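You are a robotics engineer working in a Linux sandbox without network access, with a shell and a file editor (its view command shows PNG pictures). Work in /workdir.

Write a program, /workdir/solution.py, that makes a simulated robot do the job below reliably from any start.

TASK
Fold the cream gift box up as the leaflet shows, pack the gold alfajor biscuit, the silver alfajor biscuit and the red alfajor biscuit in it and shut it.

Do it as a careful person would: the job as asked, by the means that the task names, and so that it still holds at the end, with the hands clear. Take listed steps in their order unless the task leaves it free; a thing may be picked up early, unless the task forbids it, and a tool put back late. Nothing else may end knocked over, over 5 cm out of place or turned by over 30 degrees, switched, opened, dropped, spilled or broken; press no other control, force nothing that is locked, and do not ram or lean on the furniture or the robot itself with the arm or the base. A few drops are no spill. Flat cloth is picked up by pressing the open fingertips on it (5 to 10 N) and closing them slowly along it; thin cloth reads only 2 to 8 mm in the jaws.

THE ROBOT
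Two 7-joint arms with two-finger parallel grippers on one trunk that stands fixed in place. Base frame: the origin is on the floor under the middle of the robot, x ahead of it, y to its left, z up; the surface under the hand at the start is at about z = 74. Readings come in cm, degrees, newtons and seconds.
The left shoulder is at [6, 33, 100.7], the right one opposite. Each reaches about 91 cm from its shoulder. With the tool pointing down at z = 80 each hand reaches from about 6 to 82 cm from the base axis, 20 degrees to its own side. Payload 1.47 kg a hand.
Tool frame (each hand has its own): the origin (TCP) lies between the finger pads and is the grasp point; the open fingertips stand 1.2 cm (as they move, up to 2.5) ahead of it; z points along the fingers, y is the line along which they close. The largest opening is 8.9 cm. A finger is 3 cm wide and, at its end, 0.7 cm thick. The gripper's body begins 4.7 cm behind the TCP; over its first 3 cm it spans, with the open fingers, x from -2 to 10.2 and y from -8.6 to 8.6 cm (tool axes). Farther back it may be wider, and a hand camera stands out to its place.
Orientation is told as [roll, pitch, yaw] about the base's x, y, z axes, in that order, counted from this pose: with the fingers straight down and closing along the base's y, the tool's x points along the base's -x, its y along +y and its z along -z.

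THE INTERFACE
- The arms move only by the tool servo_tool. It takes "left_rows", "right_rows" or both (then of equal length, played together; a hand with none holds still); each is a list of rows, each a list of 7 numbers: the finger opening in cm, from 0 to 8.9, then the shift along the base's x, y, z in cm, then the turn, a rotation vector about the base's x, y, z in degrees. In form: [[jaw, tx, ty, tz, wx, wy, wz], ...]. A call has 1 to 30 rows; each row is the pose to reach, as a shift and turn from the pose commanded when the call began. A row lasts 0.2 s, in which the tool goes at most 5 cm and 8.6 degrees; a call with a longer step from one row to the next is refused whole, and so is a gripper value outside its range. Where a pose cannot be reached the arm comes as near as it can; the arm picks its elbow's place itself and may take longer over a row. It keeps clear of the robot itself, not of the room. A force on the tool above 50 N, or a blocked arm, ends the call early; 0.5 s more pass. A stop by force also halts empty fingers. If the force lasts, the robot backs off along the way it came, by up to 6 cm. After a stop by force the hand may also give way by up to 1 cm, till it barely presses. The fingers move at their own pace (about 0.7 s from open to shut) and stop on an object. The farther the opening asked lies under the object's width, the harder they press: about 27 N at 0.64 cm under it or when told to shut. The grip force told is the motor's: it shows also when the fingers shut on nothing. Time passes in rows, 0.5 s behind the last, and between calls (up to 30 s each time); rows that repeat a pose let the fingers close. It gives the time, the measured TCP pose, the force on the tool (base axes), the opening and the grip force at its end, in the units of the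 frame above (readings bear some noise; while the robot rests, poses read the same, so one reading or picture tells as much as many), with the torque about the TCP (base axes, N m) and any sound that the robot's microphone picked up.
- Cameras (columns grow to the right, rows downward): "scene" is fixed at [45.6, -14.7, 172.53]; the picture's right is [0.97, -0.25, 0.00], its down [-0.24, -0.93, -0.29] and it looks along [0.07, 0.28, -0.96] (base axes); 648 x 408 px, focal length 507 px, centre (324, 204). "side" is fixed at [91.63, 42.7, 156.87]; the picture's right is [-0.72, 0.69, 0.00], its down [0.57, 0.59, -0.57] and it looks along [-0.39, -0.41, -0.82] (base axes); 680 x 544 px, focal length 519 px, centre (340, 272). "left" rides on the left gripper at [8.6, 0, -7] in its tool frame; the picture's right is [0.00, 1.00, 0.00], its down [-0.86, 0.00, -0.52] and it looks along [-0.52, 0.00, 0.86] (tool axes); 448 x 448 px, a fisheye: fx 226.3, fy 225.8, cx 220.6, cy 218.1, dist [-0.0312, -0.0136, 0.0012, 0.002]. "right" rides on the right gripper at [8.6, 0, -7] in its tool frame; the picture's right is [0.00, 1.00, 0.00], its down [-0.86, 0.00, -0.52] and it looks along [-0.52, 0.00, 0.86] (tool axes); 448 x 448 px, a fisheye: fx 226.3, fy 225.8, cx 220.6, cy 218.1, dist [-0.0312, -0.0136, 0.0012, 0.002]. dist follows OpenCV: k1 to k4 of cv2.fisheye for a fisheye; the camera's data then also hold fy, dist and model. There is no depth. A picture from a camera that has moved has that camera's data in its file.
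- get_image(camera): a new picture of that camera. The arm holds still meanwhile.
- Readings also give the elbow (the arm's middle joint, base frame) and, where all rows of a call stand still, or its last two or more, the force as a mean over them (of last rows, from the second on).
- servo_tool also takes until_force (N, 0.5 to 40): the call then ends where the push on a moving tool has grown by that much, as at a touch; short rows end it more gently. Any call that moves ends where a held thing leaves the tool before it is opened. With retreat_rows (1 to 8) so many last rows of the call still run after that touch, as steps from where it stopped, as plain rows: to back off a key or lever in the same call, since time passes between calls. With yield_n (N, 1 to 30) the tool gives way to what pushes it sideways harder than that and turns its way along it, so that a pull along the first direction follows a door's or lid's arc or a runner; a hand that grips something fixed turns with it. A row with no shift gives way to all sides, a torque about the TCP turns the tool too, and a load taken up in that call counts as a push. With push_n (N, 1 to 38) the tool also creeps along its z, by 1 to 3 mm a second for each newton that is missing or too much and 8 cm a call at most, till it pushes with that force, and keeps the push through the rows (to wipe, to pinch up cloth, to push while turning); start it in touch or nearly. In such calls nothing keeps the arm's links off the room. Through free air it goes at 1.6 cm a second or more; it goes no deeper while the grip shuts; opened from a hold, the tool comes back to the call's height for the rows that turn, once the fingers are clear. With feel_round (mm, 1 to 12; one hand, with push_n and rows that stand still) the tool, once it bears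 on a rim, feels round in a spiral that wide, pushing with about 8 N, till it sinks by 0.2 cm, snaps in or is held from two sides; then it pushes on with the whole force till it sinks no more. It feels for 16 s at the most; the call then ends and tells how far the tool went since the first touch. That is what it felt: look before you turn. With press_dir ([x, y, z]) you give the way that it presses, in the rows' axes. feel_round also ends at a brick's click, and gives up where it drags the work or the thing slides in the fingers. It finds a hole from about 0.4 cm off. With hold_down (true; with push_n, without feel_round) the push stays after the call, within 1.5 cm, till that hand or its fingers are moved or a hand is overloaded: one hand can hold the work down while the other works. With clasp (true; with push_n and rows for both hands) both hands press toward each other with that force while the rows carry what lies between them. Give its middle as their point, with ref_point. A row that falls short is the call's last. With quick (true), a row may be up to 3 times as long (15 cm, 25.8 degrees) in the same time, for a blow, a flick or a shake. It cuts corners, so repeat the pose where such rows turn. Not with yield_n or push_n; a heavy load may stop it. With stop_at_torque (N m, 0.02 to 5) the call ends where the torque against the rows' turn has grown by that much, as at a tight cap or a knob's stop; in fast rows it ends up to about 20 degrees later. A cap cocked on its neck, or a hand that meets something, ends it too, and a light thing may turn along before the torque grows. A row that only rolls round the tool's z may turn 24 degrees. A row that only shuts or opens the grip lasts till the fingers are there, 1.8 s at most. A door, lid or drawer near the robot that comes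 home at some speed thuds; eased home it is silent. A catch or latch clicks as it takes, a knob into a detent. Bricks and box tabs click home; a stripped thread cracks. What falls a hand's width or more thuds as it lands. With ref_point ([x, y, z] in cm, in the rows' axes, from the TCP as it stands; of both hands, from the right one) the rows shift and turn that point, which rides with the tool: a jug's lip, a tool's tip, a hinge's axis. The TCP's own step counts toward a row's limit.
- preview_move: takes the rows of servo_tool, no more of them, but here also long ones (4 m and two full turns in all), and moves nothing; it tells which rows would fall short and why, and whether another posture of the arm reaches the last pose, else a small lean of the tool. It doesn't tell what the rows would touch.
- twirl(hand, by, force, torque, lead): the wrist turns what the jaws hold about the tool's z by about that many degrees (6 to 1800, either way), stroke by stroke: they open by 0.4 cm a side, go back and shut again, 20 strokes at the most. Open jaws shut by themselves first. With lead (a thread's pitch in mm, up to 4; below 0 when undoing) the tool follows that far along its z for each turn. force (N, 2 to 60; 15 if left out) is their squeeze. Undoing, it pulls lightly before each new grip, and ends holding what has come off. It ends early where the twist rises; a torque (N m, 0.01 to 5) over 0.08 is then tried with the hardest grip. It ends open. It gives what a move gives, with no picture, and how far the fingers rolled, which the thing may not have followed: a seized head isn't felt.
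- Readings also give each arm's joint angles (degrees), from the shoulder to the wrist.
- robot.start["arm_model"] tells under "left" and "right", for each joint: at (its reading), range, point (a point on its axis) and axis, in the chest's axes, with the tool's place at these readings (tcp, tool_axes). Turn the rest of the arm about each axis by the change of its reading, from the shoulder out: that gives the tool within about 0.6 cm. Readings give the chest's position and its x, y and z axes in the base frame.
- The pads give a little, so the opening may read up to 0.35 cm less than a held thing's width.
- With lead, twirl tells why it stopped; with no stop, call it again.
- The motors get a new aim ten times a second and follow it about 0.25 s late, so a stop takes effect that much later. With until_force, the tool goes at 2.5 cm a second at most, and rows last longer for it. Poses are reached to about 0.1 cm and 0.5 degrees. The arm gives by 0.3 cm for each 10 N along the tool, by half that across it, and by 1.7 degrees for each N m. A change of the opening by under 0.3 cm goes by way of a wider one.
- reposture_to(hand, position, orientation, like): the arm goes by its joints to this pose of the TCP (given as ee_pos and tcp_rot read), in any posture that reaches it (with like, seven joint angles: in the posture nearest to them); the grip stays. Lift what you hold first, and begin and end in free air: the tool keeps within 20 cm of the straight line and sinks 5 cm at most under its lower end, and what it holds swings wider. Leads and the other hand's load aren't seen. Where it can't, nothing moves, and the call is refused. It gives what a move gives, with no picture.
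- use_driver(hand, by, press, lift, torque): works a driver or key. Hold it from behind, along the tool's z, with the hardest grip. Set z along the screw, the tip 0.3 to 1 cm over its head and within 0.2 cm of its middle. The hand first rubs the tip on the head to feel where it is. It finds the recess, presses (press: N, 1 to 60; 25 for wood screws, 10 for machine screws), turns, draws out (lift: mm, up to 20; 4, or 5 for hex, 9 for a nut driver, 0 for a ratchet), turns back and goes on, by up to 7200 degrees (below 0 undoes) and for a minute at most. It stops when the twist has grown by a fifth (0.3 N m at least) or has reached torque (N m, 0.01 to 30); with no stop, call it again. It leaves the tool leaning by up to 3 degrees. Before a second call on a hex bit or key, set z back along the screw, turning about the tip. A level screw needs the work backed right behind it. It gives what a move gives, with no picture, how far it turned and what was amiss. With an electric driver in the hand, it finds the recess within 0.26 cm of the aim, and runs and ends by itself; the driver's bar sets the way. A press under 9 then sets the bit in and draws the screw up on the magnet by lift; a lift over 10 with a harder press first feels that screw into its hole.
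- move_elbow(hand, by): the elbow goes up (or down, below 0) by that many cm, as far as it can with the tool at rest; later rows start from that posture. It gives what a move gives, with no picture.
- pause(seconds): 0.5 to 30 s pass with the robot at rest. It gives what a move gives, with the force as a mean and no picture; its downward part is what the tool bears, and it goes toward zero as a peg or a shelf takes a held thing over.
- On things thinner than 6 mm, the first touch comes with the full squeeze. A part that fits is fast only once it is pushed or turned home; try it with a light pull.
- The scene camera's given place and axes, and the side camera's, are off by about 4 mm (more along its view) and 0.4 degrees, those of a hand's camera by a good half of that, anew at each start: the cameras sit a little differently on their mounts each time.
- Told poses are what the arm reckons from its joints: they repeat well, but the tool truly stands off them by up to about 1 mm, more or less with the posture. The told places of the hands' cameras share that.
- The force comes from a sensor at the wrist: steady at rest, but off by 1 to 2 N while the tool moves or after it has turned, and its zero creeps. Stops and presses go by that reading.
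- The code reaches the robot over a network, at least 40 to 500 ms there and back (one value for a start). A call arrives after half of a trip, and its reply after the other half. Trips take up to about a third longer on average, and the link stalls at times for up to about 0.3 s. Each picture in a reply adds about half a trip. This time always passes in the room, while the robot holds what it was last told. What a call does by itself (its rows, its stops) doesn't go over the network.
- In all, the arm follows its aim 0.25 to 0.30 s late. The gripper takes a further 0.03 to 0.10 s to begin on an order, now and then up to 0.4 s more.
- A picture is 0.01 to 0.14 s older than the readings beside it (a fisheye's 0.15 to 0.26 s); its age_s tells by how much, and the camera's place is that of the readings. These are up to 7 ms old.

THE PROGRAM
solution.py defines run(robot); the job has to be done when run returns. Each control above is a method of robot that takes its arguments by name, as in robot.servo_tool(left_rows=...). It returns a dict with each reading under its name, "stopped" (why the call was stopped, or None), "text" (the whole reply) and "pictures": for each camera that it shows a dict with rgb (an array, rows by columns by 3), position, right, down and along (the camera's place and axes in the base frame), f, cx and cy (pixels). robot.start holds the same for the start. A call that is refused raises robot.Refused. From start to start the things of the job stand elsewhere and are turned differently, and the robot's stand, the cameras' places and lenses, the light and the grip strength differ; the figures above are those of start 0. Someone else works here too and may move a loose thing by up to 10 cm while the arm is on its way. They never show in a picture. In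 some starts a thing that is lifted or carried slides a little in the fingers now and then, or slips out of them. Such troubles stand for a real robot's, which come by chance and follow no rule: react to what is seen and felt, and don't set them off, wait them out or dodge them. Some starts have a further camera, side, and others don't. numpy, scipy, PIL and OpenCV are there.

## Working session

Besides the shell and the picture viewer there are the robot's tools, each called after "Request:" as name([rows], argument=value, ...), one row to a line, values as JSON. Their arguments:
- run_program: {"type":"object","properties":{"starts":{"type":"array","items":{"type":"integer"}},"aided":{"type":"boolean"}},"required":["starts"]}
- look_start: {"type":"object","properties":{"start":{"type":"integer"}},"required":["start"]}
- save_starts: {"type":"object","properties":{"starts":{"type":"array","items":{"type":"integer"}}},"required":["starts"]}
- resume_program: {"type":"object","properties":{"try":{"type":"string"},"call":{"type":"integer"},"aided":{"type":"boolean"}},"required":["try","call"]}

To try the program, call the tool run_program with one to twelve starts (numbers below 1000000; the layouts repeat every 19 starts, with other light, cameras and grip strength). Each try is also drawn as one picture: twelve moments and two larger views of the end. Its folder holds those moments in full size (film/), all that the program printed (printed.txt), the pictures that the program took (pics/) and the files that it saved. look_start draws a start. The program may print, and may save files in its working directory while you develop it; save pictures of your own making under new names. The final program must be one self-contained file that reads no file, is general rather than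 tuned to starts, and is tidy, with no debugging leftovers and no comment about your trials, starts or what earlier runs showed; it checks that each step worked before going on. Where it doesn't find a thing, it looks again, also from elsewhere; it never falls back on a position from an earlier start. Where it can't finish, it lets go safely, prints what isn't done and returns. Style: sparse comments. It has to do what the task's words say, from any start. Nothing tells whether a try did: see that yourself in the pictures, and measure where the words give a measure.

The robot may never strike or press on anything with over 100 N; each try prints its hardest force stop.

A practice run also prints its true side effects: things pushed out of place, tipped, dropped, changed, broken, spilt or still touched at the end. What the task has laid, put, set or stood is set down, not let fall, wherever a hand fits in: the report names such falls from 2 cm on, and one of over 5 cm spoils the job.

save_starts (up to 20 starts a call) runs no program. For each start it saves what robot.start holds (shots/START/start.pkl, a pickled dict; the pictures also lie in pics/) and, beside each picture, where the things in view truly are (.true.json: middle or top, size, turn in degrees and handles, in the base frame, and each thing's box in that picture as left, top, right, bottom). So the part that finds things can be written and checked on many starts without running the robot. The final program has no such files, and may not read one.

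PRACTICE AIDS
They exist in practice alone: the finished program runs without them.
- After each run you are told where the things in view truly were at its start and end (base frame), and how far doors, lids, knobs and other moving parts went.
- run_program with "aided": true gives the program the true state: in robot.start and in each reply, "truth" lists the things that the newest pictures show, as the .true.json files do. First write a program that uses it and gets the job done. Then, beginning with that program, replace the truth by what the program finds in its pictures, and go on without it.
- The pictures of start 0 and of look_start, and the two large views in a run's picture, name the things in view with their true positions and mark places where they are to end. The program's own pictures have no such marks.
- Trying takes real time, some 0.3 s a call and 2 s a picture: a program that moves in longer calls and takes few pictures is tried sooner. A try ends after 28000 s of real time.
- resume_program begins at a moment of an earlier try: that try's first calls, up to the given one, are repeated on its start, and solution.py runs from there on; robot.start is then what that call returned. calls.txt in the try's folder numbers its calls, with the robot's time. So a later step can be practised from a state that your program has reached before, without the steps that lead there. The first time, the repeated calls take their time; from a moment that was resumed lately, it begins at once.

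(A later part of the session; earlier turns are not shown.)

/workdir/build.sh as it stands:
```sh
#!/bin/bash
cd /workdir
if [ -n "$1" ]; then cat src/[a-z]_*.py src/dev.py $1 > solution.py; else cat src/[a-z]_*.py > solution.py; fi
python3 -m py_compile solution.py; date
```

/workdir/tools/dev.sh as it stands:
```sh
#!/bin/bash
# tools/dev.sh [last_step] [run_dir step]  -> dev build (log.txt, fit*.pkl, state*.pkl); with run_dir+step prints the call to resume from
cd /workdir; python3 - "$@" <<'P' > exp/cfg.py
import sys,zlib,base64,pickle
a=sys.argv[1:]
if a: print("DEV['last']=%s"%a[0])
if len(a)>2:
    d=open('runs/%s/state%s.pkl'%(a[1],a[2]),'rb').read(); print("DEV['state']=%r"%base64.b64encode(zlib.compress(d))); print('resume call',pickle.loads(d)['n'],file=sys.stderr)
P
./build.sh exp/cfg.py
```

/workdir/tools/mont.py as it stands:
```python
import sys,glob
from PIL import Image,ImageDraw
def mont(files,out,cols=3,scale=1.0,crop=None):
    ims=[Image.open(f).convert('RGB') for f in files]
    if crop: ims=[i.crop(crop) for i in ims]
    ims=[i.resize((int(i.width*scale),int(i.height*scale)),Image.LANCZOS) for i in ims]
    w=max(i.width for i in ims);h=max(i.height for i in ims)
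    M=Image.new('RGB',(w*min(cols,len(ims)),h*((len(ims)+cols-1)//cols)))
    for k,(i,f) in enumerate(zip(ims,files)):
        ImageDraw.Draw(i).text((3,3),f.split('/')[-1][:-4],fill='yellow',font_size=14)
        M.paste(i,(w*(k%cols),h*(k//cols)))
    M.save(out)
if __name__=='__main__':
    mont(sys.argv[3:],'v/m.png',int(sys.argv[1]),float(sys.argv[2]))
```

```bash
cd /workdir && cat src/d_fold.py
```

```text
class Crease:
    """A level fold line: u runs outward from it along the table and z up from the table."""

    def __init__(self, box, x, y, outward):
        outward += box["angle"]
        self.origin, self.out = box.point(x, y), heading(outward)
        self.along = np.cross(UP, self.out)
        self.yaw = 180 + wrap(outward - 90, 180)
        self.hand = "left" if self.out[1] > 0 else "right"

    def point(self, u, z):
        return self.origin + self.out * u + UP * z

    def pose(self, u, z, lean, jaw=0.0, edge=0.0):
        """The hand leans outward; the point of its tips that lies edge cm outward of their middle is at u, z."""
        tilt = turn(self.along, lean)
        return Pose.at_tip(self.point(u, z) - tilt @ self.out * edge, tilt @ turn(UP, self.yaw), jaw)

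    def pad(self, u, z, lean, jaw=3.0):
        return self.pose(u, z, lean, jaw, jaw / 2)

    def span(self, inner, outer):
        """One fingertip at each of two points."""
        return self.pad(*outer, -bearing(outer - inner), np.linalg.norm(outer - inner))

    def pad_at(self, pose):
        across = pose.rot[:, 1] * np.sign(pose.rot[:, 1] @ self.out)
        d = pose.tip + across * pose.jaw / 2 - self.origin
        return vec(d @ self.out, d[2])


def chain(*links, off=CARD / 2):
    """u, z at the end of panels given as (length, fold), and off cm to the outside of the last one."""
    point, angle = vec(0, CARD / 2), 0
    for length, fold in links:
        angle += fold
        point = point + length * vec(cos(angle), sin(angle))
    return point + off * vec(sin(angle), -cos(angle))


class Folder:
    """The single folds. The crease that is worked on runs away from the robot, with a hand on either side."""

    def __init__(self, arms, eyes):
        self.arms, self.eyes = arms, eyes

    def crease(self, panel):
        _, pivot, outward, _ = PANELS[panel]
        return Crease(self.eyes.box, *pivot, outward)

    def hold(self, crease, u, newtons, ready, lean=24):
        holder = OTHER[crease.hand]
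        self.arms.travel({holder: crease.pose(u, 1.5, -lean), crease.hand: ready}, 14)
        self.arms.bear_down(holder, newtons, CARD + FINGER * sin(lean))

    def pry(self, crease, length, squeeze, angle):
        """Lifts a flat panel by friction on its edge, so that it keeps a set and a finger fits under it."""
        arms, hand = self.arms, crease.hand
        for newtons in (squeeze, squeeze + 2, squeeze + 4):
            arms.go({hand: crease.pad(length + 1.0, 1.0, 7)})
            arms.tare(hand)
            arms.go({hand: crease.pad(length + 1.0, -0.15, 7)}, 0.4)
            if not arms.press(hand, -UP, 3.5, 0.8):
                raise Failed("found no table beside the card")
            arms.go({hand: arms.aim[hand].moved(-crease.out * (0.9 + newtons / 11))}, 0.4)
            if not arms.press(hand, -crease.out, newtons, 1.2):
                raise Failed("found no edge to lift")
            u, z = crease.pad_at(arms.pose(hand))
            crease.origin = crease.point(u - length, 0)
            radius = crease.pad_at(arms.aim[hand])[0]
            arms.go({hand: [crease.pad(radius * cos(a), z + radius * sin(a), 7) for a in np.linspace(0, angle, 8)]}, 0.6)
            arms.wait(2)
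            held = arms.force(hand) @ crease.out > 0.3 * newtons
            u, z = crease.pad_at(arms.pose(hand))
            arms.go({hand: [crease.pad(u, z, 7), crease.pad(length + 1.0, z + 0.3, 7)]}, 0.6)
            if held or length > 5:  # several panels in a row give way instead of pushing back
                return
        raise Failed("the edge kept slipping off the finger")

    def slip_under(self, crease, length):
        self.arms.go({crease.hand: [crease.pad(length + 1.0, 0.9, 20), crease.pad(length + 0.8, 0.15, 20)]}, 0.8)
        return crease.pad(length - 0.3, 0.15, 20)

    def fold_up(self, panel, length, peak, hold_at, hold_n=20, squeeze=10):
        """Folds a panel up from the table, and past its place, since the card springs back by two fifths."""
        arms, crease = self.arms, self.crease(panel)
        self.hold(crease, hold_at, hold_n, crease.pad(length + 1, 1, 7), 26)
        if self.eyes.box[panel] < 20:
            self.pry(crease, length, squeeze, 39)
        path = [self.slip_under(crease, length)]
        for a in np.arange(10, peak + 1, 10):
            lean, bite = np.interp(a, [70, 140], [20, 28]), np.interp(a, [40, 90], [0.5, 0.9])
            on_edge = chain((length, a)) - bite * vec(sin(lean), cos(lean)) - vec(0.25, 0)
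            path.append(crease.pad(*(on_edge if a < 70 else chain((length - bite, a + 3))), lean))
        arms.go({crease.hand: path}, 0.7)
        arms.wait(8)
        back = [crease.pad(*chain((length - 0.6, a)), 25) for a in np.linspace(peak, peak / 2, 5)]
        arms.go({crease.hand: back + [back[-1].at_height(6.5)]}, 1.5)
        return crease

    def wing(self, side, peak):
        crease = self.crease(side + " wing")
        if self.eyes.box[side + " wing"] < 65:
            crease = self.fold_up(side + " wing", 3.55, 150, -9)
        else:
            self.hold(crease, -9, 20, crease.pose(3, 6, 25))

        def finger(a, gap=0.0):
            return crease.pose(*chain((2.65, a), off=0.15 + gap), 25, 0, FINGER * np.clip((a - 155) / 15, -1, 1))

        self.arms.travel({side: finger(70, 1.2)}, 6)
        self.arms.go({side: [finger(a) for a in np.linspace(75, peak, 10)] + [finger(peak, -0.4)]}, 0.7)
        self.arms.wait(4)
        self.arms.go({side: [finger(a, 0.2) for a in np.linspace(peak, 90, 6)] + [finger(90, 1).at_height(7)]}, 1.2)

    def ears(self, side, ends):
        """Swings the ears at the ends of a raised side into the box."""
        arms, crease = self.arms, self.crease(side + " side")
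        self.hold(crease, -11, 18, crease.pose(3, 7, 0), 26)
        for end in ends:
            away = heading(self.eyes.box["angle"]) * (1 if end == "back" else -1)

            def finger(a, gap=0.0, z=1.6):
                ear, normal = away * cos(a) - crease.out * sin(a), away * sin(a) + crease.out * cos(a)
                corner = away * 1.5 * np.clip(a / 30, 0, 1) + crease.out * FINGER * np.clip((90 - a) / 15, -1, 1)
                tip = crease.point(0.2, z) + away * 5.3 + ear * 3.4 + normal * (0.15 + gap) + corner
                return Pose.at_tip(tip, turn(UP, crease.yaw), 0)

            arms.travel({side: finger(0, 2.5)}, 6)
            arms.go({side: [finger(a) for a in range(0, 151, 15)]}, 1.2)
            arms.wait(3)
            arms.go({side: [finger(a) for a in (125, 100, 80)] + [finger(80, z=6)]}, 2)

    def raise_front(self):
        """Raises the front wall and breaks the crease at its top; the other hand goes on holding the base."""
        arms, crease, length = self.arms, self.crease("front wall"), 9.15
        hand = crease.hand
        self.hold(crease, -8, 20, crease.pad(length + 1, 1, 7), 38)
        if self.eyes.box["front wall"] < 12:
            self.pry(crease, length, 8, 42)
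        path = [self.slip_under(crease, length)]
        for a in range(10, 91, 10):
            lean, bite = np.interp(a, [60, 90], [20, 0]), np.interp(a, [40, 80], [0.5, 2.86])
            path.append(crease.pad(*chain((length, a)) - bite * vec(sin(lean), cos(lean)) - vec(0.25 * (a < 70), 0), lean))
        arms.go({hand: path}, 1)
        arms.go({hand: crease.pad(0.15, 4.7, 0)}, 0.5)
        arms.wait(3)

        def pinch(wall, top):
            return crease.pose(*chain((4.3, wall), (0.24, top), off=0), 90 - wall - top)

        arms.go({hand: [pinch(90, 0)] * 4}, 0.4)
        if not 0.1 < arms.pose(hand).jaw < 0.7:
            raise Failed("the front wall is not between the fingers")
        arms.go({hand: [pinch(*folds) for folds in ((65, 30), (45, 55), (25, 78), (15, 90))]}, 0.4)
        arms.wait(7)
        arms.go({hand: [pinch(30, 75), pinch(50, 50)]}, 0.5)
        arms.grip(hand, 4.8)
        return crease

    def roll_in(self, crease):
        """One fingertip rolls the inner wall over the ears while the other finger backs the front wall."""
        arms, hand = self.arms, crease.hand

        def fingers(wall, top, inner, gap=0.0):
            slope = wall + top + inner
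            tip = chain((4.3, wall), (0.69, top), (3.0, inner), off=0.15 + gap + max(0, FINGER * sin(145 - slope)))
            if slope <= 190:
                return crease.pose(*tip, 35, 4.8, -2.4)
            pose = crease.span(tip, vec(0.15, 1.45))
            return pose.moved(-UP * 0.6).with_jaw(pose.jaw - 0.3) if inner > 20 else pose

        arms.travel({hand: fingers(35, 45, 0, 1)}, 10)
        for folds in ((52, 52, 0), (68, 60, 3), (80, 72, 5), (87, 86, 8), (90, 95, 15), (90, 95, 40), (90, 93, 65)):
            arms.go({hand: fingers(*folds)}, 0.3)
        arms.go({hand: crease.pose(-0.9, 1.1, -6, 2.1)}, 0.3)
        arms.aim[hand] = arms.aim[hand].with_jaw(0)
        for leans in ((-6, -6, -3, 0, 3, 6), (6, 6, 6), (6, 6, 6), (6, 0, -6, 0, 6), (6, 6, 6), (6, 6, 6)):
            arms.go({hand: [crease.pose(0.75 - arms.pose(hand).jaw / 2, 1.2, lean) for lean in leans]}, 0.3)
            if arms.pose(hand).jaw < 1.3:
                break
        arms.go({hand: [crease.pose(-0.35, 1.0, -3)] * 3}, 0.3)
        arms.wait(4)
        arms.go({hand: [crease.pose(-0.35, 1.0, 0, 0.9), crease.pose(-0.35, 0.6, 0, 0.9)]}, 0.2)
        arms.grip(hand, 4)

    def seat_tabs(self, crease):
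        arms, hand = self.arms, crease.hand
        for along in (0, -5.5, 5.5):
            arms.travel({hand: crease.pose(-0.55, 5.6, 0).moved(crease.along * along)}, 7)
            arms.bear_down(hand, 25, 4.6)
            arms.wait(3)
            if arms.clicks >= 2:
                return

    def raise_back(self):
        """Folds the back wall by tipping the stiff tray up; the lid stays on the table for its own folds."""
        arms, crease = self.arms, self.crease("base")
        hand = crease.hand

        def pinch(a, jaw, z=2.3):
            return crease.pose(*chain((10.95, a), off=-z), -a, jaw)

        def finger(a, gap=0.0):
            return crease.pose(*chain((11.45, a)) - 1.5 * heading(max(a, 60))[:2] + vec(gap, 0), 30, 0, -FINGER)

        self.hold(crease, -2.3, 20, pinch(0, 4, 7), 48)
        arms.go({hand: pinch(0, 4)}, 2)
        if not 0.75 < arms.grip(hand, 0.5) < 1.5:
            raise Failed("the front wall is not between the fingers")
        arms.go({hand: [pinch(a, 0.5) for a in np.linspace(0, 42, 10)]}, 1.2)
        arms.wait(3)
        arms.go({hand: [pinch(a, 0.5) for a in np.linspace(42, 18, 5)] + [pinch(18, 4)] * 2 + [pinch(18, 4, 6)]}, 1.5)
        arms.travel({hand: finger(10, 3)}, 9)
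        arms.go({hand: [finger(a) for a in np.linspace(10, 90, 12)]}, 1.2)
        arms.wait(5)
        arms.go({hand: [finger(a) for a in np.linspace(90, 45, 6)] + [finger(45, 3)]}, 1.5)

    def carry(self, middle, angle, tipped):
        """Slides the box by its left side to a new place and turn, and rocks it until the tray is tipped so far."""
        arms, box, hand = self.arms, self.eyes.box, "left"
        hinge, across = box.point(BACK, 0, CARD / 2), heading(box["angle"] + 90)
        tip = hinge + turn(across, box["tipped"]) @ (box.point(box["tipped"] / 40, SIDE, 2.45) - hinge)
        pinch = Pose.at_tip(tip, turn(across, 0.4 * box["tipped"]) @ turn(UP, 180 + box["angle"]), 0)
        arms.travel({hand: pinch.with_jaw(4).drawn_back(5), "right": Pose(vec(48, -28, 98), turn(UP, 180), 0)}, 15)
        arms.go({hand: pinch.with_jaw(4)}, 2)
        if not 0.1 < arms.grip(hand, 0) < 0.7:
            raise Failed("the box's side is not between the fingers")
        shift = (middle + heading(angle) * (BACK - 4.3) - hinge) * (1, 1, 0)
        by, rock = wrap(angle - box["angle"]), tipped - box["tipped"]
        arms.go({hand: [pinch.swung(hinge, turn(UP, by * t) @ turn(across, rock * t)).moved(shift * t)
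                        for t in np.linspace(0, 1, 20)]}, 1.5)
        arms.grip(hand, 2.5)
        arms.go({hand: arms.aim[hand].drawn_back(5)}, 2)
        x, y, _ = middle - heading(angle) * 4.3
        self.eyes.box = box.changed(PLACE + ("tipped", "back wall"), (x, y, angle, tipped, box["back wall"] - rock))

    def shut(self):
        """Tucks the flap in. It is creased no further than needed, for its spring against the wall holds the lid."""
        arms, crease = self.arms, self.crease("back wall")
        rear, front = crease.hand, OTHER[crease.hand]

        def behind(wall, lid, gap=0.0):
            touch = chain((4.3, wall), (np.interp(lid, [10, 50], [8.7, 6]), lid), off=0.15 + gap)
            return crease.pose(*touch, np.interp(wall, [40, 60], [50, 30]), 0, -FINGER)

        def on_wall(u, z):
            return crease.pose(u, z, -55, 0, -FINGER)

        def on_lid(lid, gap=0.0):
            return chain((4.3, 90), (8, lid), off=0.15 + gap)

        def on_flap(lid, flap):
            return chain((4.3, 90), (10.3, lid), (2.3, flap))

        def tuck(point):
            return crease.pose(*point, -35, 3, -1.5)

        arms.travel({front: on_wall(-10.7, 5.4), rear: behind(35, 0).moved(crease.out * 3)}, 17)
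        arms.bear_down(front, 14, 5.1)
        arms.go({rear: [behind(wall, 0) for wall in range(35, 91, 5)]}, 1.2)
        arms.go({rear: [behind(90, lid) for lid in range(0, 51, 5)]}, 0.8)
        arms.wait(4)
        arms.go({front: [on_wall(-10.7, 5.4), on_wall(-16, 6), tuck((-17, 12)), tuck(on_flap(50, 25))]}, 1.5)
        arms.tare(front)
        arms.go({front: [tuck(on_flap(*folds)) for folds in ((50, 40), (50, 55), (52, 70))]}, 0.4)
        stop = crease.pose(0.15, 3.8, 25, 0, -FINGER)
        arms.go({rear: [behind(90, 50, 1), stop.moved(crease.out * 2 + UP * 3), stop.moved(crease.out * 1.5), stop]}, 1)
        arms.go({front: tuck(on_flap(57, 85))}, 0.4)
        for flap in (110, 116, 122):
            path = [crease.span(on_flap(lid, flap), on_lid(lid, 0.15)) for lid in (60, 65, 70, 75)]
            arms.go({front: path[0]}, 0.4)
            arms.settle({front: path[0], rear: stop})
            arms.go({front: [p.moved(arms.aim[front].pos - path[0].pos) for p in path]}, 0.4)
            if arms.force(front)[2] < 7:
                break
        else:
            raise Failed("the flap does not go in")
        arms.go({front: [crease.span(vec(u, 5.4), on_lid(77)) for u in (-11, -12.8)], rear: stop}, 0.2)
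        arms.go({front: [crease.span(on_lid(lid) - (5, 1.5), on_lid(lid)) for lid in (84, 91)]}, 0.2)
        arms.wait(7)
        arms.go({front: arms.aim[front].at_height(9), rear: stop.moved(crease.out * 3)}, 0.5)

    def slide_blank(self, middle):
        """Slides the flat blank under a fingertip of each hand, and turns it as far toward square as they can."""
        arms, box, table = self.arms, self.eyes.box, self.eyes.table
        start, needed = box.point(4.3, 0), wrap(-box["angle"])
        spots = [box.point(*p) for p in mirrored([(-12.7, 7), (-8, 12.2), (0, 12.5), (7.6, 12.3), (16.2, 11.4), (21.8, 6)])]
        options = []
        for by in np.clip(needed, -75, 75) * vec(1, 0.7, 0.4, 0):
            for pair in itertools.permutations(spots, 2):
                way = np.array([pair] + [(pair - start) @ turn(UP, by * t).T + middle for t in (0, 0.5, 1)])
                skew = max(abs(wrap(bearing(left - right) - 90)) for left, right in way)
                stretch = np.linalg.norm(way - [shoulder(h) for h in HANDS], axis=-1).max()
                apart = np.linalg.norm(pair[0] - pair[1])
                if (skew < 56 and stretch < 69 and apart > 22 and table.at(table.inset, way).min() > 2.5
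                        and table.at(table.room, way + vec(9, 0, 0)).min() > 3):
                    options.append((abs(by) + apart - 0.3 * skew, by, pair))
        if not options:
            raise Failed("the blank is out of reach")
        _, by, pair = max(options, key=lambda option: option[0])
        arms.travel({h: Pose.at_tip(p + UP * 1.5, turn(UP, 180 - by / 2), 0) for h, p in zip(HANDS, pair)}, 8)
        for h in HANDS:
            arms.bear_down(h, 10, CARD)
        arms.go({h: arms.aim[h].moved(middle - start) for h in HANDS}, 1)
        for _ in range(3):
            for h in HANDS:
                arms.press(h, -UP, 10, 1)
            arms.go({h: [arms.aim[h].swung(middle, turn(UP, a)) for a in np.linspace(0, by / 3, 6)] for h in HANDS}, 1)
        arms.go({h: arms.aim[h].at_height(2) for h in HANDS}, 1)
        self.eyes.box = box.changed(PLACE, (*(middle - heading(box["angle"] + by) * 4.3)[:2], box["angle"] + by))
```

```bash
cd /workdir && cat src/e_pack.py src/f_job.py src/dev.py
```

```text
class Packer:
    """Moves the biscuits, always low over the table."""

    def __init__(self, arms, eyes):
        self.arms, self.eyes = arms, eyes

    def others(self, colour):
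        return np.array([p for c, p in self.eyes.biscuits.items() if c != colour])

    def clearance(self, pose, colour, walls):
        """The least gap round a hand that comes straight down to the pose."""
        half = pose.jaw / 2
        balls = vec(*[(x, s * (half + r), z, r) for x in (-1.2, 0, 1.2) for s in (1, -1) for z, r in ((0.3, 0.35), (3.5, 0.5))],
                    (0, half + 2.5, 7, 2), (0, -half - 2.5, 7, 2), (0, 0, 13, 5), (-9.5, 0, 9.5, 3))
        centres, radii, table = pose.tip + balls[:, :3] @ pose.rot.T, balls[:, 3], self.eyes.table
        gaps = [table.at(table.room, centres) - radii,
                np.linalg.norm((centres[:12, None] - self.others(colour))[..., :2], axis=-1).min(1) - RADIUS - radii[:12]]
        if len(walls):
            apart = centres[:, None] - walls
            apart[..., 2] = np.maximum(apart[..., 2], 0)
            gaps.append(np.linalg.norm(apart, axis=-1).min(1) - radii)
        return min(gap.min() for gap in gaps)

    def plan(self, colour, goal):
        """The hand, and its poses at the biscuit and at the goal, with the most room round them."""
        place = self.eyes.biscuits[colour]
        hand = "left" if place[1] + goal[1] > 0 else "right"
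        outward = max((p - shoulder(hand) for p in (place, goal)), key=np.linalg.norm)
        tilt = np.degrees(np.arcsin(np.clip((np.linalg.norm(outward) - 68) / 24, 0, 0.8)))
        lean = turn(heading(bearing(outward) - 90), tilt)
        offset = heading(bearing(outward)) * min(0.7, tilt / 30) + UP * (0.35 + 1.35 * sin(tilt))
        walls = np.vstack([rim[1] for rim in self.eyes.box.rims()])
        walls = walls[walls[:, 2] > TABLE + 1]
        options = []
        for twist, jaw in itertools.product(range(-105, 106, 15), (8.0, 7.0, 6.3)):
            rot = lean @ turn(UP, 180 + wrap(self.eyes.box["angle"], 15) + twist * SIGN[hand])
            take, put = (Pose.at_tip(p + offset, rot, 5.2) for p in (place, goal))
            gap = min(self.clearance(take.with_jaw(jaw), colour, walls), jaw / 2 - RADIUS)
            gap += min(self.clearance(put.with_jaw(6.2), colour, walls), 1)
            options.append((gap - (0.001 + tilt / 4000) * abs(twist) - 0.1 * (twist < 0), take.with_jaw(jaw), put))
        return (hand,) + max(options, key=lambda option: option[0])[1:]

    def fetch(self, colour, goal, route):
        """One attempt to take the biscuit and set it down at the goal; route gives the way from where it lies."""
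        arms, eyes = self.arms, self.eyes
        for _ in range(5):
            hand, take, _ = self.plan(colour, goal)
            aside = Pose(vec(46, 30 * SIGN[OTHER[hand]], 98), turn(UP, 180), 0)
            arms.travel({hand: take.moved(UP * 7), OTHER[hand]: aside}, 16)
            arms.rest()
            before = eyes.biscuits[colour]
            place = eyes.find_biscuit(colour, [eyes.view(hand)])
            if place is None:
                eyes.hunt(colour)
            elif np.linalg.norm(place - before) < 1.5:
                break
        else:
            return False
        take = take.moved(place - before)
        arms.go({hand: take.moved(UP * 5)})
        if arms.move({hand: take}, 0.5, until_force=8) or not 4.6 < arms.grip(hand, 4.4) < 5.6:
            arms.grip(hand, take.jaw)
            arms.go({hand: arms.aim[hand].moved(UP * 7)})
            return False
        held = take.with_jaw(4.4)
        lost = arms.move({hand: [held.moved(p - place) for p in route(place)]}, 2, stop_on_loss=True)
        lost = lost or arms.pose(hand).jaw < 4.55
        if arms.pose(hand).jaw >= 4.55:
            down = arms.aim[hand].at_height(held.tip[2] - TABLE - 0.1) if lost else held.moved(goal - place - UP * 0.1)
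            arms.move({hand: down}, 0.3, until_force=4)
        arms.grip(hand, 6.2)
        arms.go({hand: arms.aim[hand].moved(UP * 7)}, 2)
        return not lost

    def put_aside(self, colour, cost):
        """Moves a biscuit to the free spot of the table for which the map cost is lowest."""
        table = self.eyes.table
        for _ in range(4):
            place = self.eyes.biscuits[colour]
            stretch = np.linalg.norm(table.points - shoulder("left" if place[1] > 0 else "right"), axis=-1)
            apart = np.linalg.norm(table.points[:, :, None] - self.others(colour), axis=-1).min(-1)
            lack = sum(np.maximum(0, short) for short in (8 - table.inset, 14 - table.room, 11 - apart, stretch - 62,
                                                          38 - stretch, 10 - table.points[..., 1] * np.sign(place[1])))
            total = cost + 5 * lack + 0.2 * np.linalg.norm(table.points - place, axis=-1)
            goal = vec(*table.points.reshape(-1, 3)[total.argmin(), :2], TABLE)

            def route(start):
                line = np.linspace(start, goal, 30)[:, None]
                lift = 2.5 if np.linalg.norm(line - self.others(colour), axis=-1).min() < 8 else 1.2
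                return [start + UP * lift] * 2 + [goal + UP * lift]

            if self.fetch(colour, goal, route):
                return
        raise Failed("the %s biscuit could not be moved" % colour)

    def put_in(self, colour, y):
        """Lifts a biscuit just over the box's nearer side and sets it down at y."""
        box = self.eyes.box

        def route(start):
            if box.holds(start):
                return [start + UP * 2.8] * 2 + [box.point(0.3, y, 2.8)]
            s = np.sign(box.local(start)[1])
            return [start + UP * 2.5, start + UP * 2.5, box.point(0.3, 16 * s, 2.5), box.point(0.3, 14.5 * s, 4.95),
                    box.point(0.3, 13.5 * s, 4.95), box.point(0.3, 6.3 * s, 4.95), box.point(0.3, 6 * s, 4.95),
                    box.point(0.3, y, 2.8)]

        return self.fetch(colour, box.point(0.3, y, CARD), route)


class Job:
    def __init__(self, robot):
        self.arms = Arms(robot)
        self.eyes = Eyes(self.arms)
        self.folder, self.packer = Folder(self.arms, self.eyes), Packer(self.arms, self.eyes)
        self.middle = None

    def steps(self):
        return [("finding the things", self.find_things), ("laying the blank square", self.lay_square),
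                ("folding the sides up", self.sides), ("turning the ears in", self.ears),
                ("folding and locking the front wall", self.front_wall), ("folding the back wall", self.back_wall),
                ("folding the lid's flap and wings", self.flap_and_wings), ("packing the biscuits", self.pack),
                ("shutting the lid", self.shut)]

    def until(self, done, action, expected=(), tries=3):
        """Acts, then looks at the box, until done(box); expected holds the angles that the action should leave."""
        expected, trouble = dict(expected), "it does not stay as it should"
        for _ in range(tries):
            try:
                action()
            except Failed as why:
                trouble = why
                self.arms.let_go()
            if done(self.eyes.look(*expected, **expected)):
                return
        raise Failed(trouble)

    def find_things(self):
        self.arms.take_posture()
        self.eyes.survey()
        table = self.eyes.table
        spots = grid((table.edge + 9, -6), (table.edge + 25, 7), 0.5, 0).reshape(-1, 3)
        cost = (abs(spots[:, 0] - max(54, table.edge + 12)) + 0.7 * abs(spots[:, 1] - 1)
                + 10 * np.maximum(0, 24 - table.at(table.room, spots)))
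        self.middle = spots[cost.argmin()]

    def make_room(self):
        """Takes biscuits out of the way of the blank as it slides and turns."""
        eyes = self.eyes
        track = np.linspace(eyes.box.point(4.3, 0), self.middle, 8)
        slid = [eyes.box.changed("xy", eyes.box.point(0, 0) + p - track[0]) for p in track]
        gap = np.min([eyes.table.distance_to(b) for b in slid]
                     + [np.linalg.norm(eyes.table.points - self.middle, axis=-1) - 21.5], 0) - RADIUS
        eyes.find_biscuits(eyes.views)
        near = [c for c in COLOURS if eyes.table.at(gap, eyes.biscuits[c])[0] < 3]
        for colour in near:
            self.packer.put_aside(colour, 5 * np.maximum(0, 7 - gap))
        if near:
            eyes.look()

    def lay_square(self):
        def square(box):
            return abs(wrap(box["angle"])) < 8 and np.linalg.norm(box.point(4.3, 0) - self.middle) < 3

        def slide():
            self.make_room()
            self.folder.slide_blank(self.middle)

        if not square(self.eyes.look()):
            self.until(square, slide, tries=9)
        self.make_room()
        self.eyes.calibrate()

    def sides(self):
        for panel in ("left side", "right side"):
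            self.until(lambda box: box[panel] > 68, lambda: self.folder.fold_up(panel, 4.35, 140, -10), {panel: 82})

    def ears(self):
        for side in ("right", "left"):
            panels = {end: "%s %s ear" % (side, end) for end in ("front", "back")}
            self.until(lambda box: min(box[p] for p in panels.values()) > 55,
                       lambda: self.folder.ears(side, [e for e, p in panels.items() if self.eyes.box[p] <= 55]),
                       {side + " side": 80, **dict.fromkeys(panels.values(), 86)})

    def turn_box(self, angle, shift=(0, 0), upright=False):
        middle = self.middle + vec(*shift, 0)
        crease = "back wall" if upright or not self.eyes.box["tipped"] else "tipped"

        def there(box):
            return (abs(wrap(box["angle"] - angle)) < 7 and np.linalg.norm(box.point(4.3, 0) - middle) < 2.5
                    and not (upright and box["tipped"]))

        self.until(there, lambda: self.folder.carry(middle, angle, 0 if upright else self.eyes.box["tipped"]),
                   {crease: self.eyes.box["back wall"] + self.eyes.box["tipped"]})

    def front_wall(self):
        def fold():
            crease = self.folder.crease("front wall")
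            if self.eyes.box["wall top"] + self.eyes.box["inner wall"] < 40:
                crease = self.folder.raise_front()
            else:
                self.folder.hold(crease, -8, 20, crease.pose(4, 12, 20), 38)
            if self.eyes.box["front wall"] < 82:
                self.arms.clicks = 0
                self.folder.roll_in(crease)
            self.folder.seat_tabs(crease)

        self.turn_box(90)
        square = dict.fromkeys(("front wall", "wall top", "inner wall", "left side", "right side"), 90)
        self.until(lambda box: box["front wall"] > 82 and self.arms.clicks >= 2, fold, square)
        self.eyes.box.update(square)
        self.eyes.box.update({"left front ear": 90, "right front ear": 90})
        self.eyes.box, _ = refine(self.eyes.box, self.eyes.views, PLACE)

    def back_wall(self):
        self.until(lambda box: box["tipped"] > 30, self.folder.raise_back, {"tipped": 44})

    def flap_and_wings(self):
        self.until(lambda box: box["flap"] > 38, lambda: self.folder.fold_up("flap", 3.45, 100, -7, 32, 14),
                   {"flap": 54, "tipped": self.eyes.box["tipped"]})
        self.turn_box(0, (min(0, max(52, self.eyes.table.edge + 4) - self.middle[0]), 0))
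        for side in HANDS:
            peaks = iter((152, 160, 168))
            self.until(lambda box: box[side + " wing"] > 86, lambda: self.folder.wing(side, next(peaks)),
                       {side + " wing": 93, "tipped": self.eyes.box["tipped"]})
        self.turn_box(0, upright=True)

    def pack(self):
        eyes = self.eyes
        eyes.find_biscuits(eyes.views)
        right, between, left = sorted(COLOURS, key=lambda c: eyes.biscuits[c][1])
        slots = {between: 0, left: 5.8, right: -5.8}
        for _ in range(10):
            seen = eyes.find_biscuits(eyes.views)
            astray = [c for c, y in slots.items()
                      if c not in seen or (abs(eyes.box.local(eyes.biscuits[c]) - (0.3, y)) > (1.1, 0.7)).any()]
            if not astray:
                return
            colour = astray[0]
            x, y = eyes.box.local(eyes.biscuits[colour])
            if not eyes.box.holds(eyes.biscuits[colour]) and (abs(x) > 12 or abs(y) < 17):
                beside = eyes.box.point(0, 21 * np.sign(y))
                self.packer.put_aside(colour, np.linalg.norm(eyes.table.points - beside, axis=-1))
            self.packer.put_in(colour, slots[colour])
            eyes.look()
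        raise Failed("the %s biscuit does not lie in its place" % colour)

    def shut(self):
        def closed(box):
            return box["back wall"] > 78 and box["back wall"] + box["lid"] > 170

        self.turn_box(90, (0, 6 - self.middle[1]))
        self.until(closed, self.folder.shut, {"back wall": 88, "lid": 92, "flap": 88})
        self.arms.let_go()


def run(robot):
    job = Job(robot)
    steps = job.steps()
    for i, (name, step) in enumerate(steps):
        try:
            step()
        except (Failed, robot.Refused) as why:
            job.arms.let_go()
            print("Stopped while %s: %s. Not done: %s." % (name, why, ", ".join(n for n, _ in steps[i:])))
            return
    print("The box is folded, packed and shut.")

import pickle, builtins
np.set_printoptions(precision=2,suppress=True,linewidth=200)
def print(*a):
    if str(a[0]).startswith(('Stopped','The box')): builtins.print(*a)
    open('log.txt','a').write(' '.join(map(str,a))+'\n')
class Spy:
    def __init__(s,robot):
        s._r=robot; s.start=robot.start; s.Refused=robot.Refused; s.seen={}; s.n=0; s._note(robot.start)
    def _note(s,r):
        s.seen={e['name'][15:] if e['name'].startswith('cream') else e['name']+str(i):e for i,e in enumerate(r.get('truth',[]))}
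    def state(s):
        t=''
        if '' in s.seen:
            b=s.seen['']; t+=' box%s %.0f/%.0f'%(b['centre'],wrap(b['yaw']+90),b['tilt'])
        for n,e in sorted(s.seen.items()):
            if 'now' in e and abs(e['now'])>1.5: t+=' %s=%.0f'%(''.join(x[0] for x in n.split()).upper(),e['now'])
        return t
    def __getattr__(s,name):
        def call(**kw):
            import sys
            r=getattr(s._r,name)(**kw); s._note(r); s.n+=1
            f=sys._getframe(1)
            while f.f_code.co_name in('move','go','travel','wait','grip') : f=f.f_back
            if 'left_ee_pos' in r and f.f_code.co_name!='rest':
                t='%d %.0fs %s'%(s.n,r['time_s'],f.f_code.co_name)
                for h in HANDS:
                    p=Pose(r[h+'_ee_pos'],Rotation.from_euler('xyz',r[h+'_tcp_rot'],degrees=True).as_matrix(),r[h+'_gripper_width'])
                    F=r[h+'_wrist_force']
                    if h+'_rows' in kw or kw.get('hand')==h: t+=' %s(%.1f %.1f %.2f w%.1f)'%(h[0].upper(),*(p.tip-UP*TABLE),p.jaw)
                    if np.linalg.norm(F)>1.2: t+=' F%s(%.0f %.0f %.0f)'%(h[0],*F)
                st=s.state(); old=getattr(s,'_st','').split() if '_st' in s.__dict__ else []
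                box,_,rest=st.partition('/'); parts=[x for x in rest.split()[1:] if x not in old]
                if st[:st.find('/')+3]!=s.__dict__.get('_st','')[:st.find('/')+3]: t+=box+'/'+(rest.split() or [''])[0]
                s._st=st
                print(t,*parts)
                extra=[l[:170] for l in r['text'].split('\n') if not l.startswith(('left_','right_','time_s','chest')) and 'joints allow' not in l]
                if extra: print('   !',extra)
            return r
        return call
_run,_look,_refine,_fb,_cal,_steps=run,Eyes.look,refine,Eyes.find_biscuit,Eyes.calibrate,Job.steps
DEV={}
def refine(box,views,names,cameras=()):
    b,q=_refine(box,views,names,cameras); r=DEV['r']; t=''
    if '' in r.seen:
        e=r.seen['']; a=e['yaw']+90; p=vec(*e['centre'])+heading(a)*5.65*(cos(e['tilt'])-1)
        t='err(%.2f %.2f %.1f)'%(b['x']-p[0],b['y']-p[1],wrap(b['angle']-a))
    tr=lambda n:'/%.0f'%r.seen[n]['now'] if n in r.seen else '/%.0f'%r.seen['']['tilt'] if n=='tipped' and '' in r.seen else ''
    print('== %d fit q%.2f'%(r.n,q),t,*['%s=%.1f%s'%(n,b[n],tr(n.replace('wing','lid wing').replace('flap','lid flap'))) for n in names],*[c.error for c in cameras])
    pickle.dump((dict(box),dict(b),names,q,r.seen,[(v.lens,v.camera.gains,v.camera.error) for v in views],DEV['job'].eyes.table.border),open('fit%03d.pkl'%r.n,'wb'))
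    return b,q
def fb(s,c,views):
    p=_fb(s,c,views); T=[vec(*e['centre']) for n,e in DEV['r'].seen.items() if n.startswith('alf')]
    print('  b',c,None if p is None else p[:2],*([min(((p-t)[:2] for t in T),key=np.linalg.norm)] if T and p is not None else []))
    return p
Eyes.find_biscuit=fb
Failed.__init__=lambda s,*a:print('## FAILED',*a)
def steps(job):
    DEV['job']=job; e=job.eyes; out=[]
    def wrapd(i,n,f):
        def g():
            print('## %d step %d %s'%(DEV['r'].n,i,n))
            if i: pickle.dump(dict(i=i,n=DEV['r'].n,box=dict(e.box),table=e.table.__dict__,biscuits=e.biscuits,middle=job.middle,cams={h:c.__dict__ for h,c in e.cameras.items()},aim={h:a.__dict__ for h,a in job.arms.aim.items()}),open('state%d.pkl'%i,'wb'))
            f()
        return n,g
    out=[wrapd(i,*s) for i,s in enumerate(_steps(job))][:DEV.get('last',99)+1]
    if 'state' in DEV:
        import zlib,base64
        S=pickle.loads(zlib.decompress(base64.b64decode(DEV['state']))); DEV['r'].n+=S['n']
        e.box=Box(S['box']); e.table=Table.__new__(Table); e.table.__dict__=S['table']; e.biscuits=S['biscuits']; job.middle=S['middle']
        for h in HANDS: e.cameras[h].__dict__=S['cams'][h]; job.arms.aim[h].__dict__=S['aim'][h]
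        e.views=[e.view(h) for h in HANDS]; out=out[S['i']:]
    return out
Job.steps=steps
def run(robot):
    DEV['r']=Spy(robot); _run(DEV['r'])
```

```bash
cd /workdir && tools/dev.sh 1; cat tools/last.sh
```

```text
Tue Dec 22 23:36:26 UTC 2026
#!/bin/bash
cd /workdir; date; n=$(ls runs | sort | tail -1 | cut -c1-3)
for d in runs/${n}_*; do echo $d; cut -c1-230 $d/log.txt | tail -${1:-200}; done
f=$(ls runs/${n}_*/pics/*.png | grep -v /000_ | tail -${2:-6}); [ -n "$f" ] && python3 tools/mont.py 3 ${3:-1} $f
```

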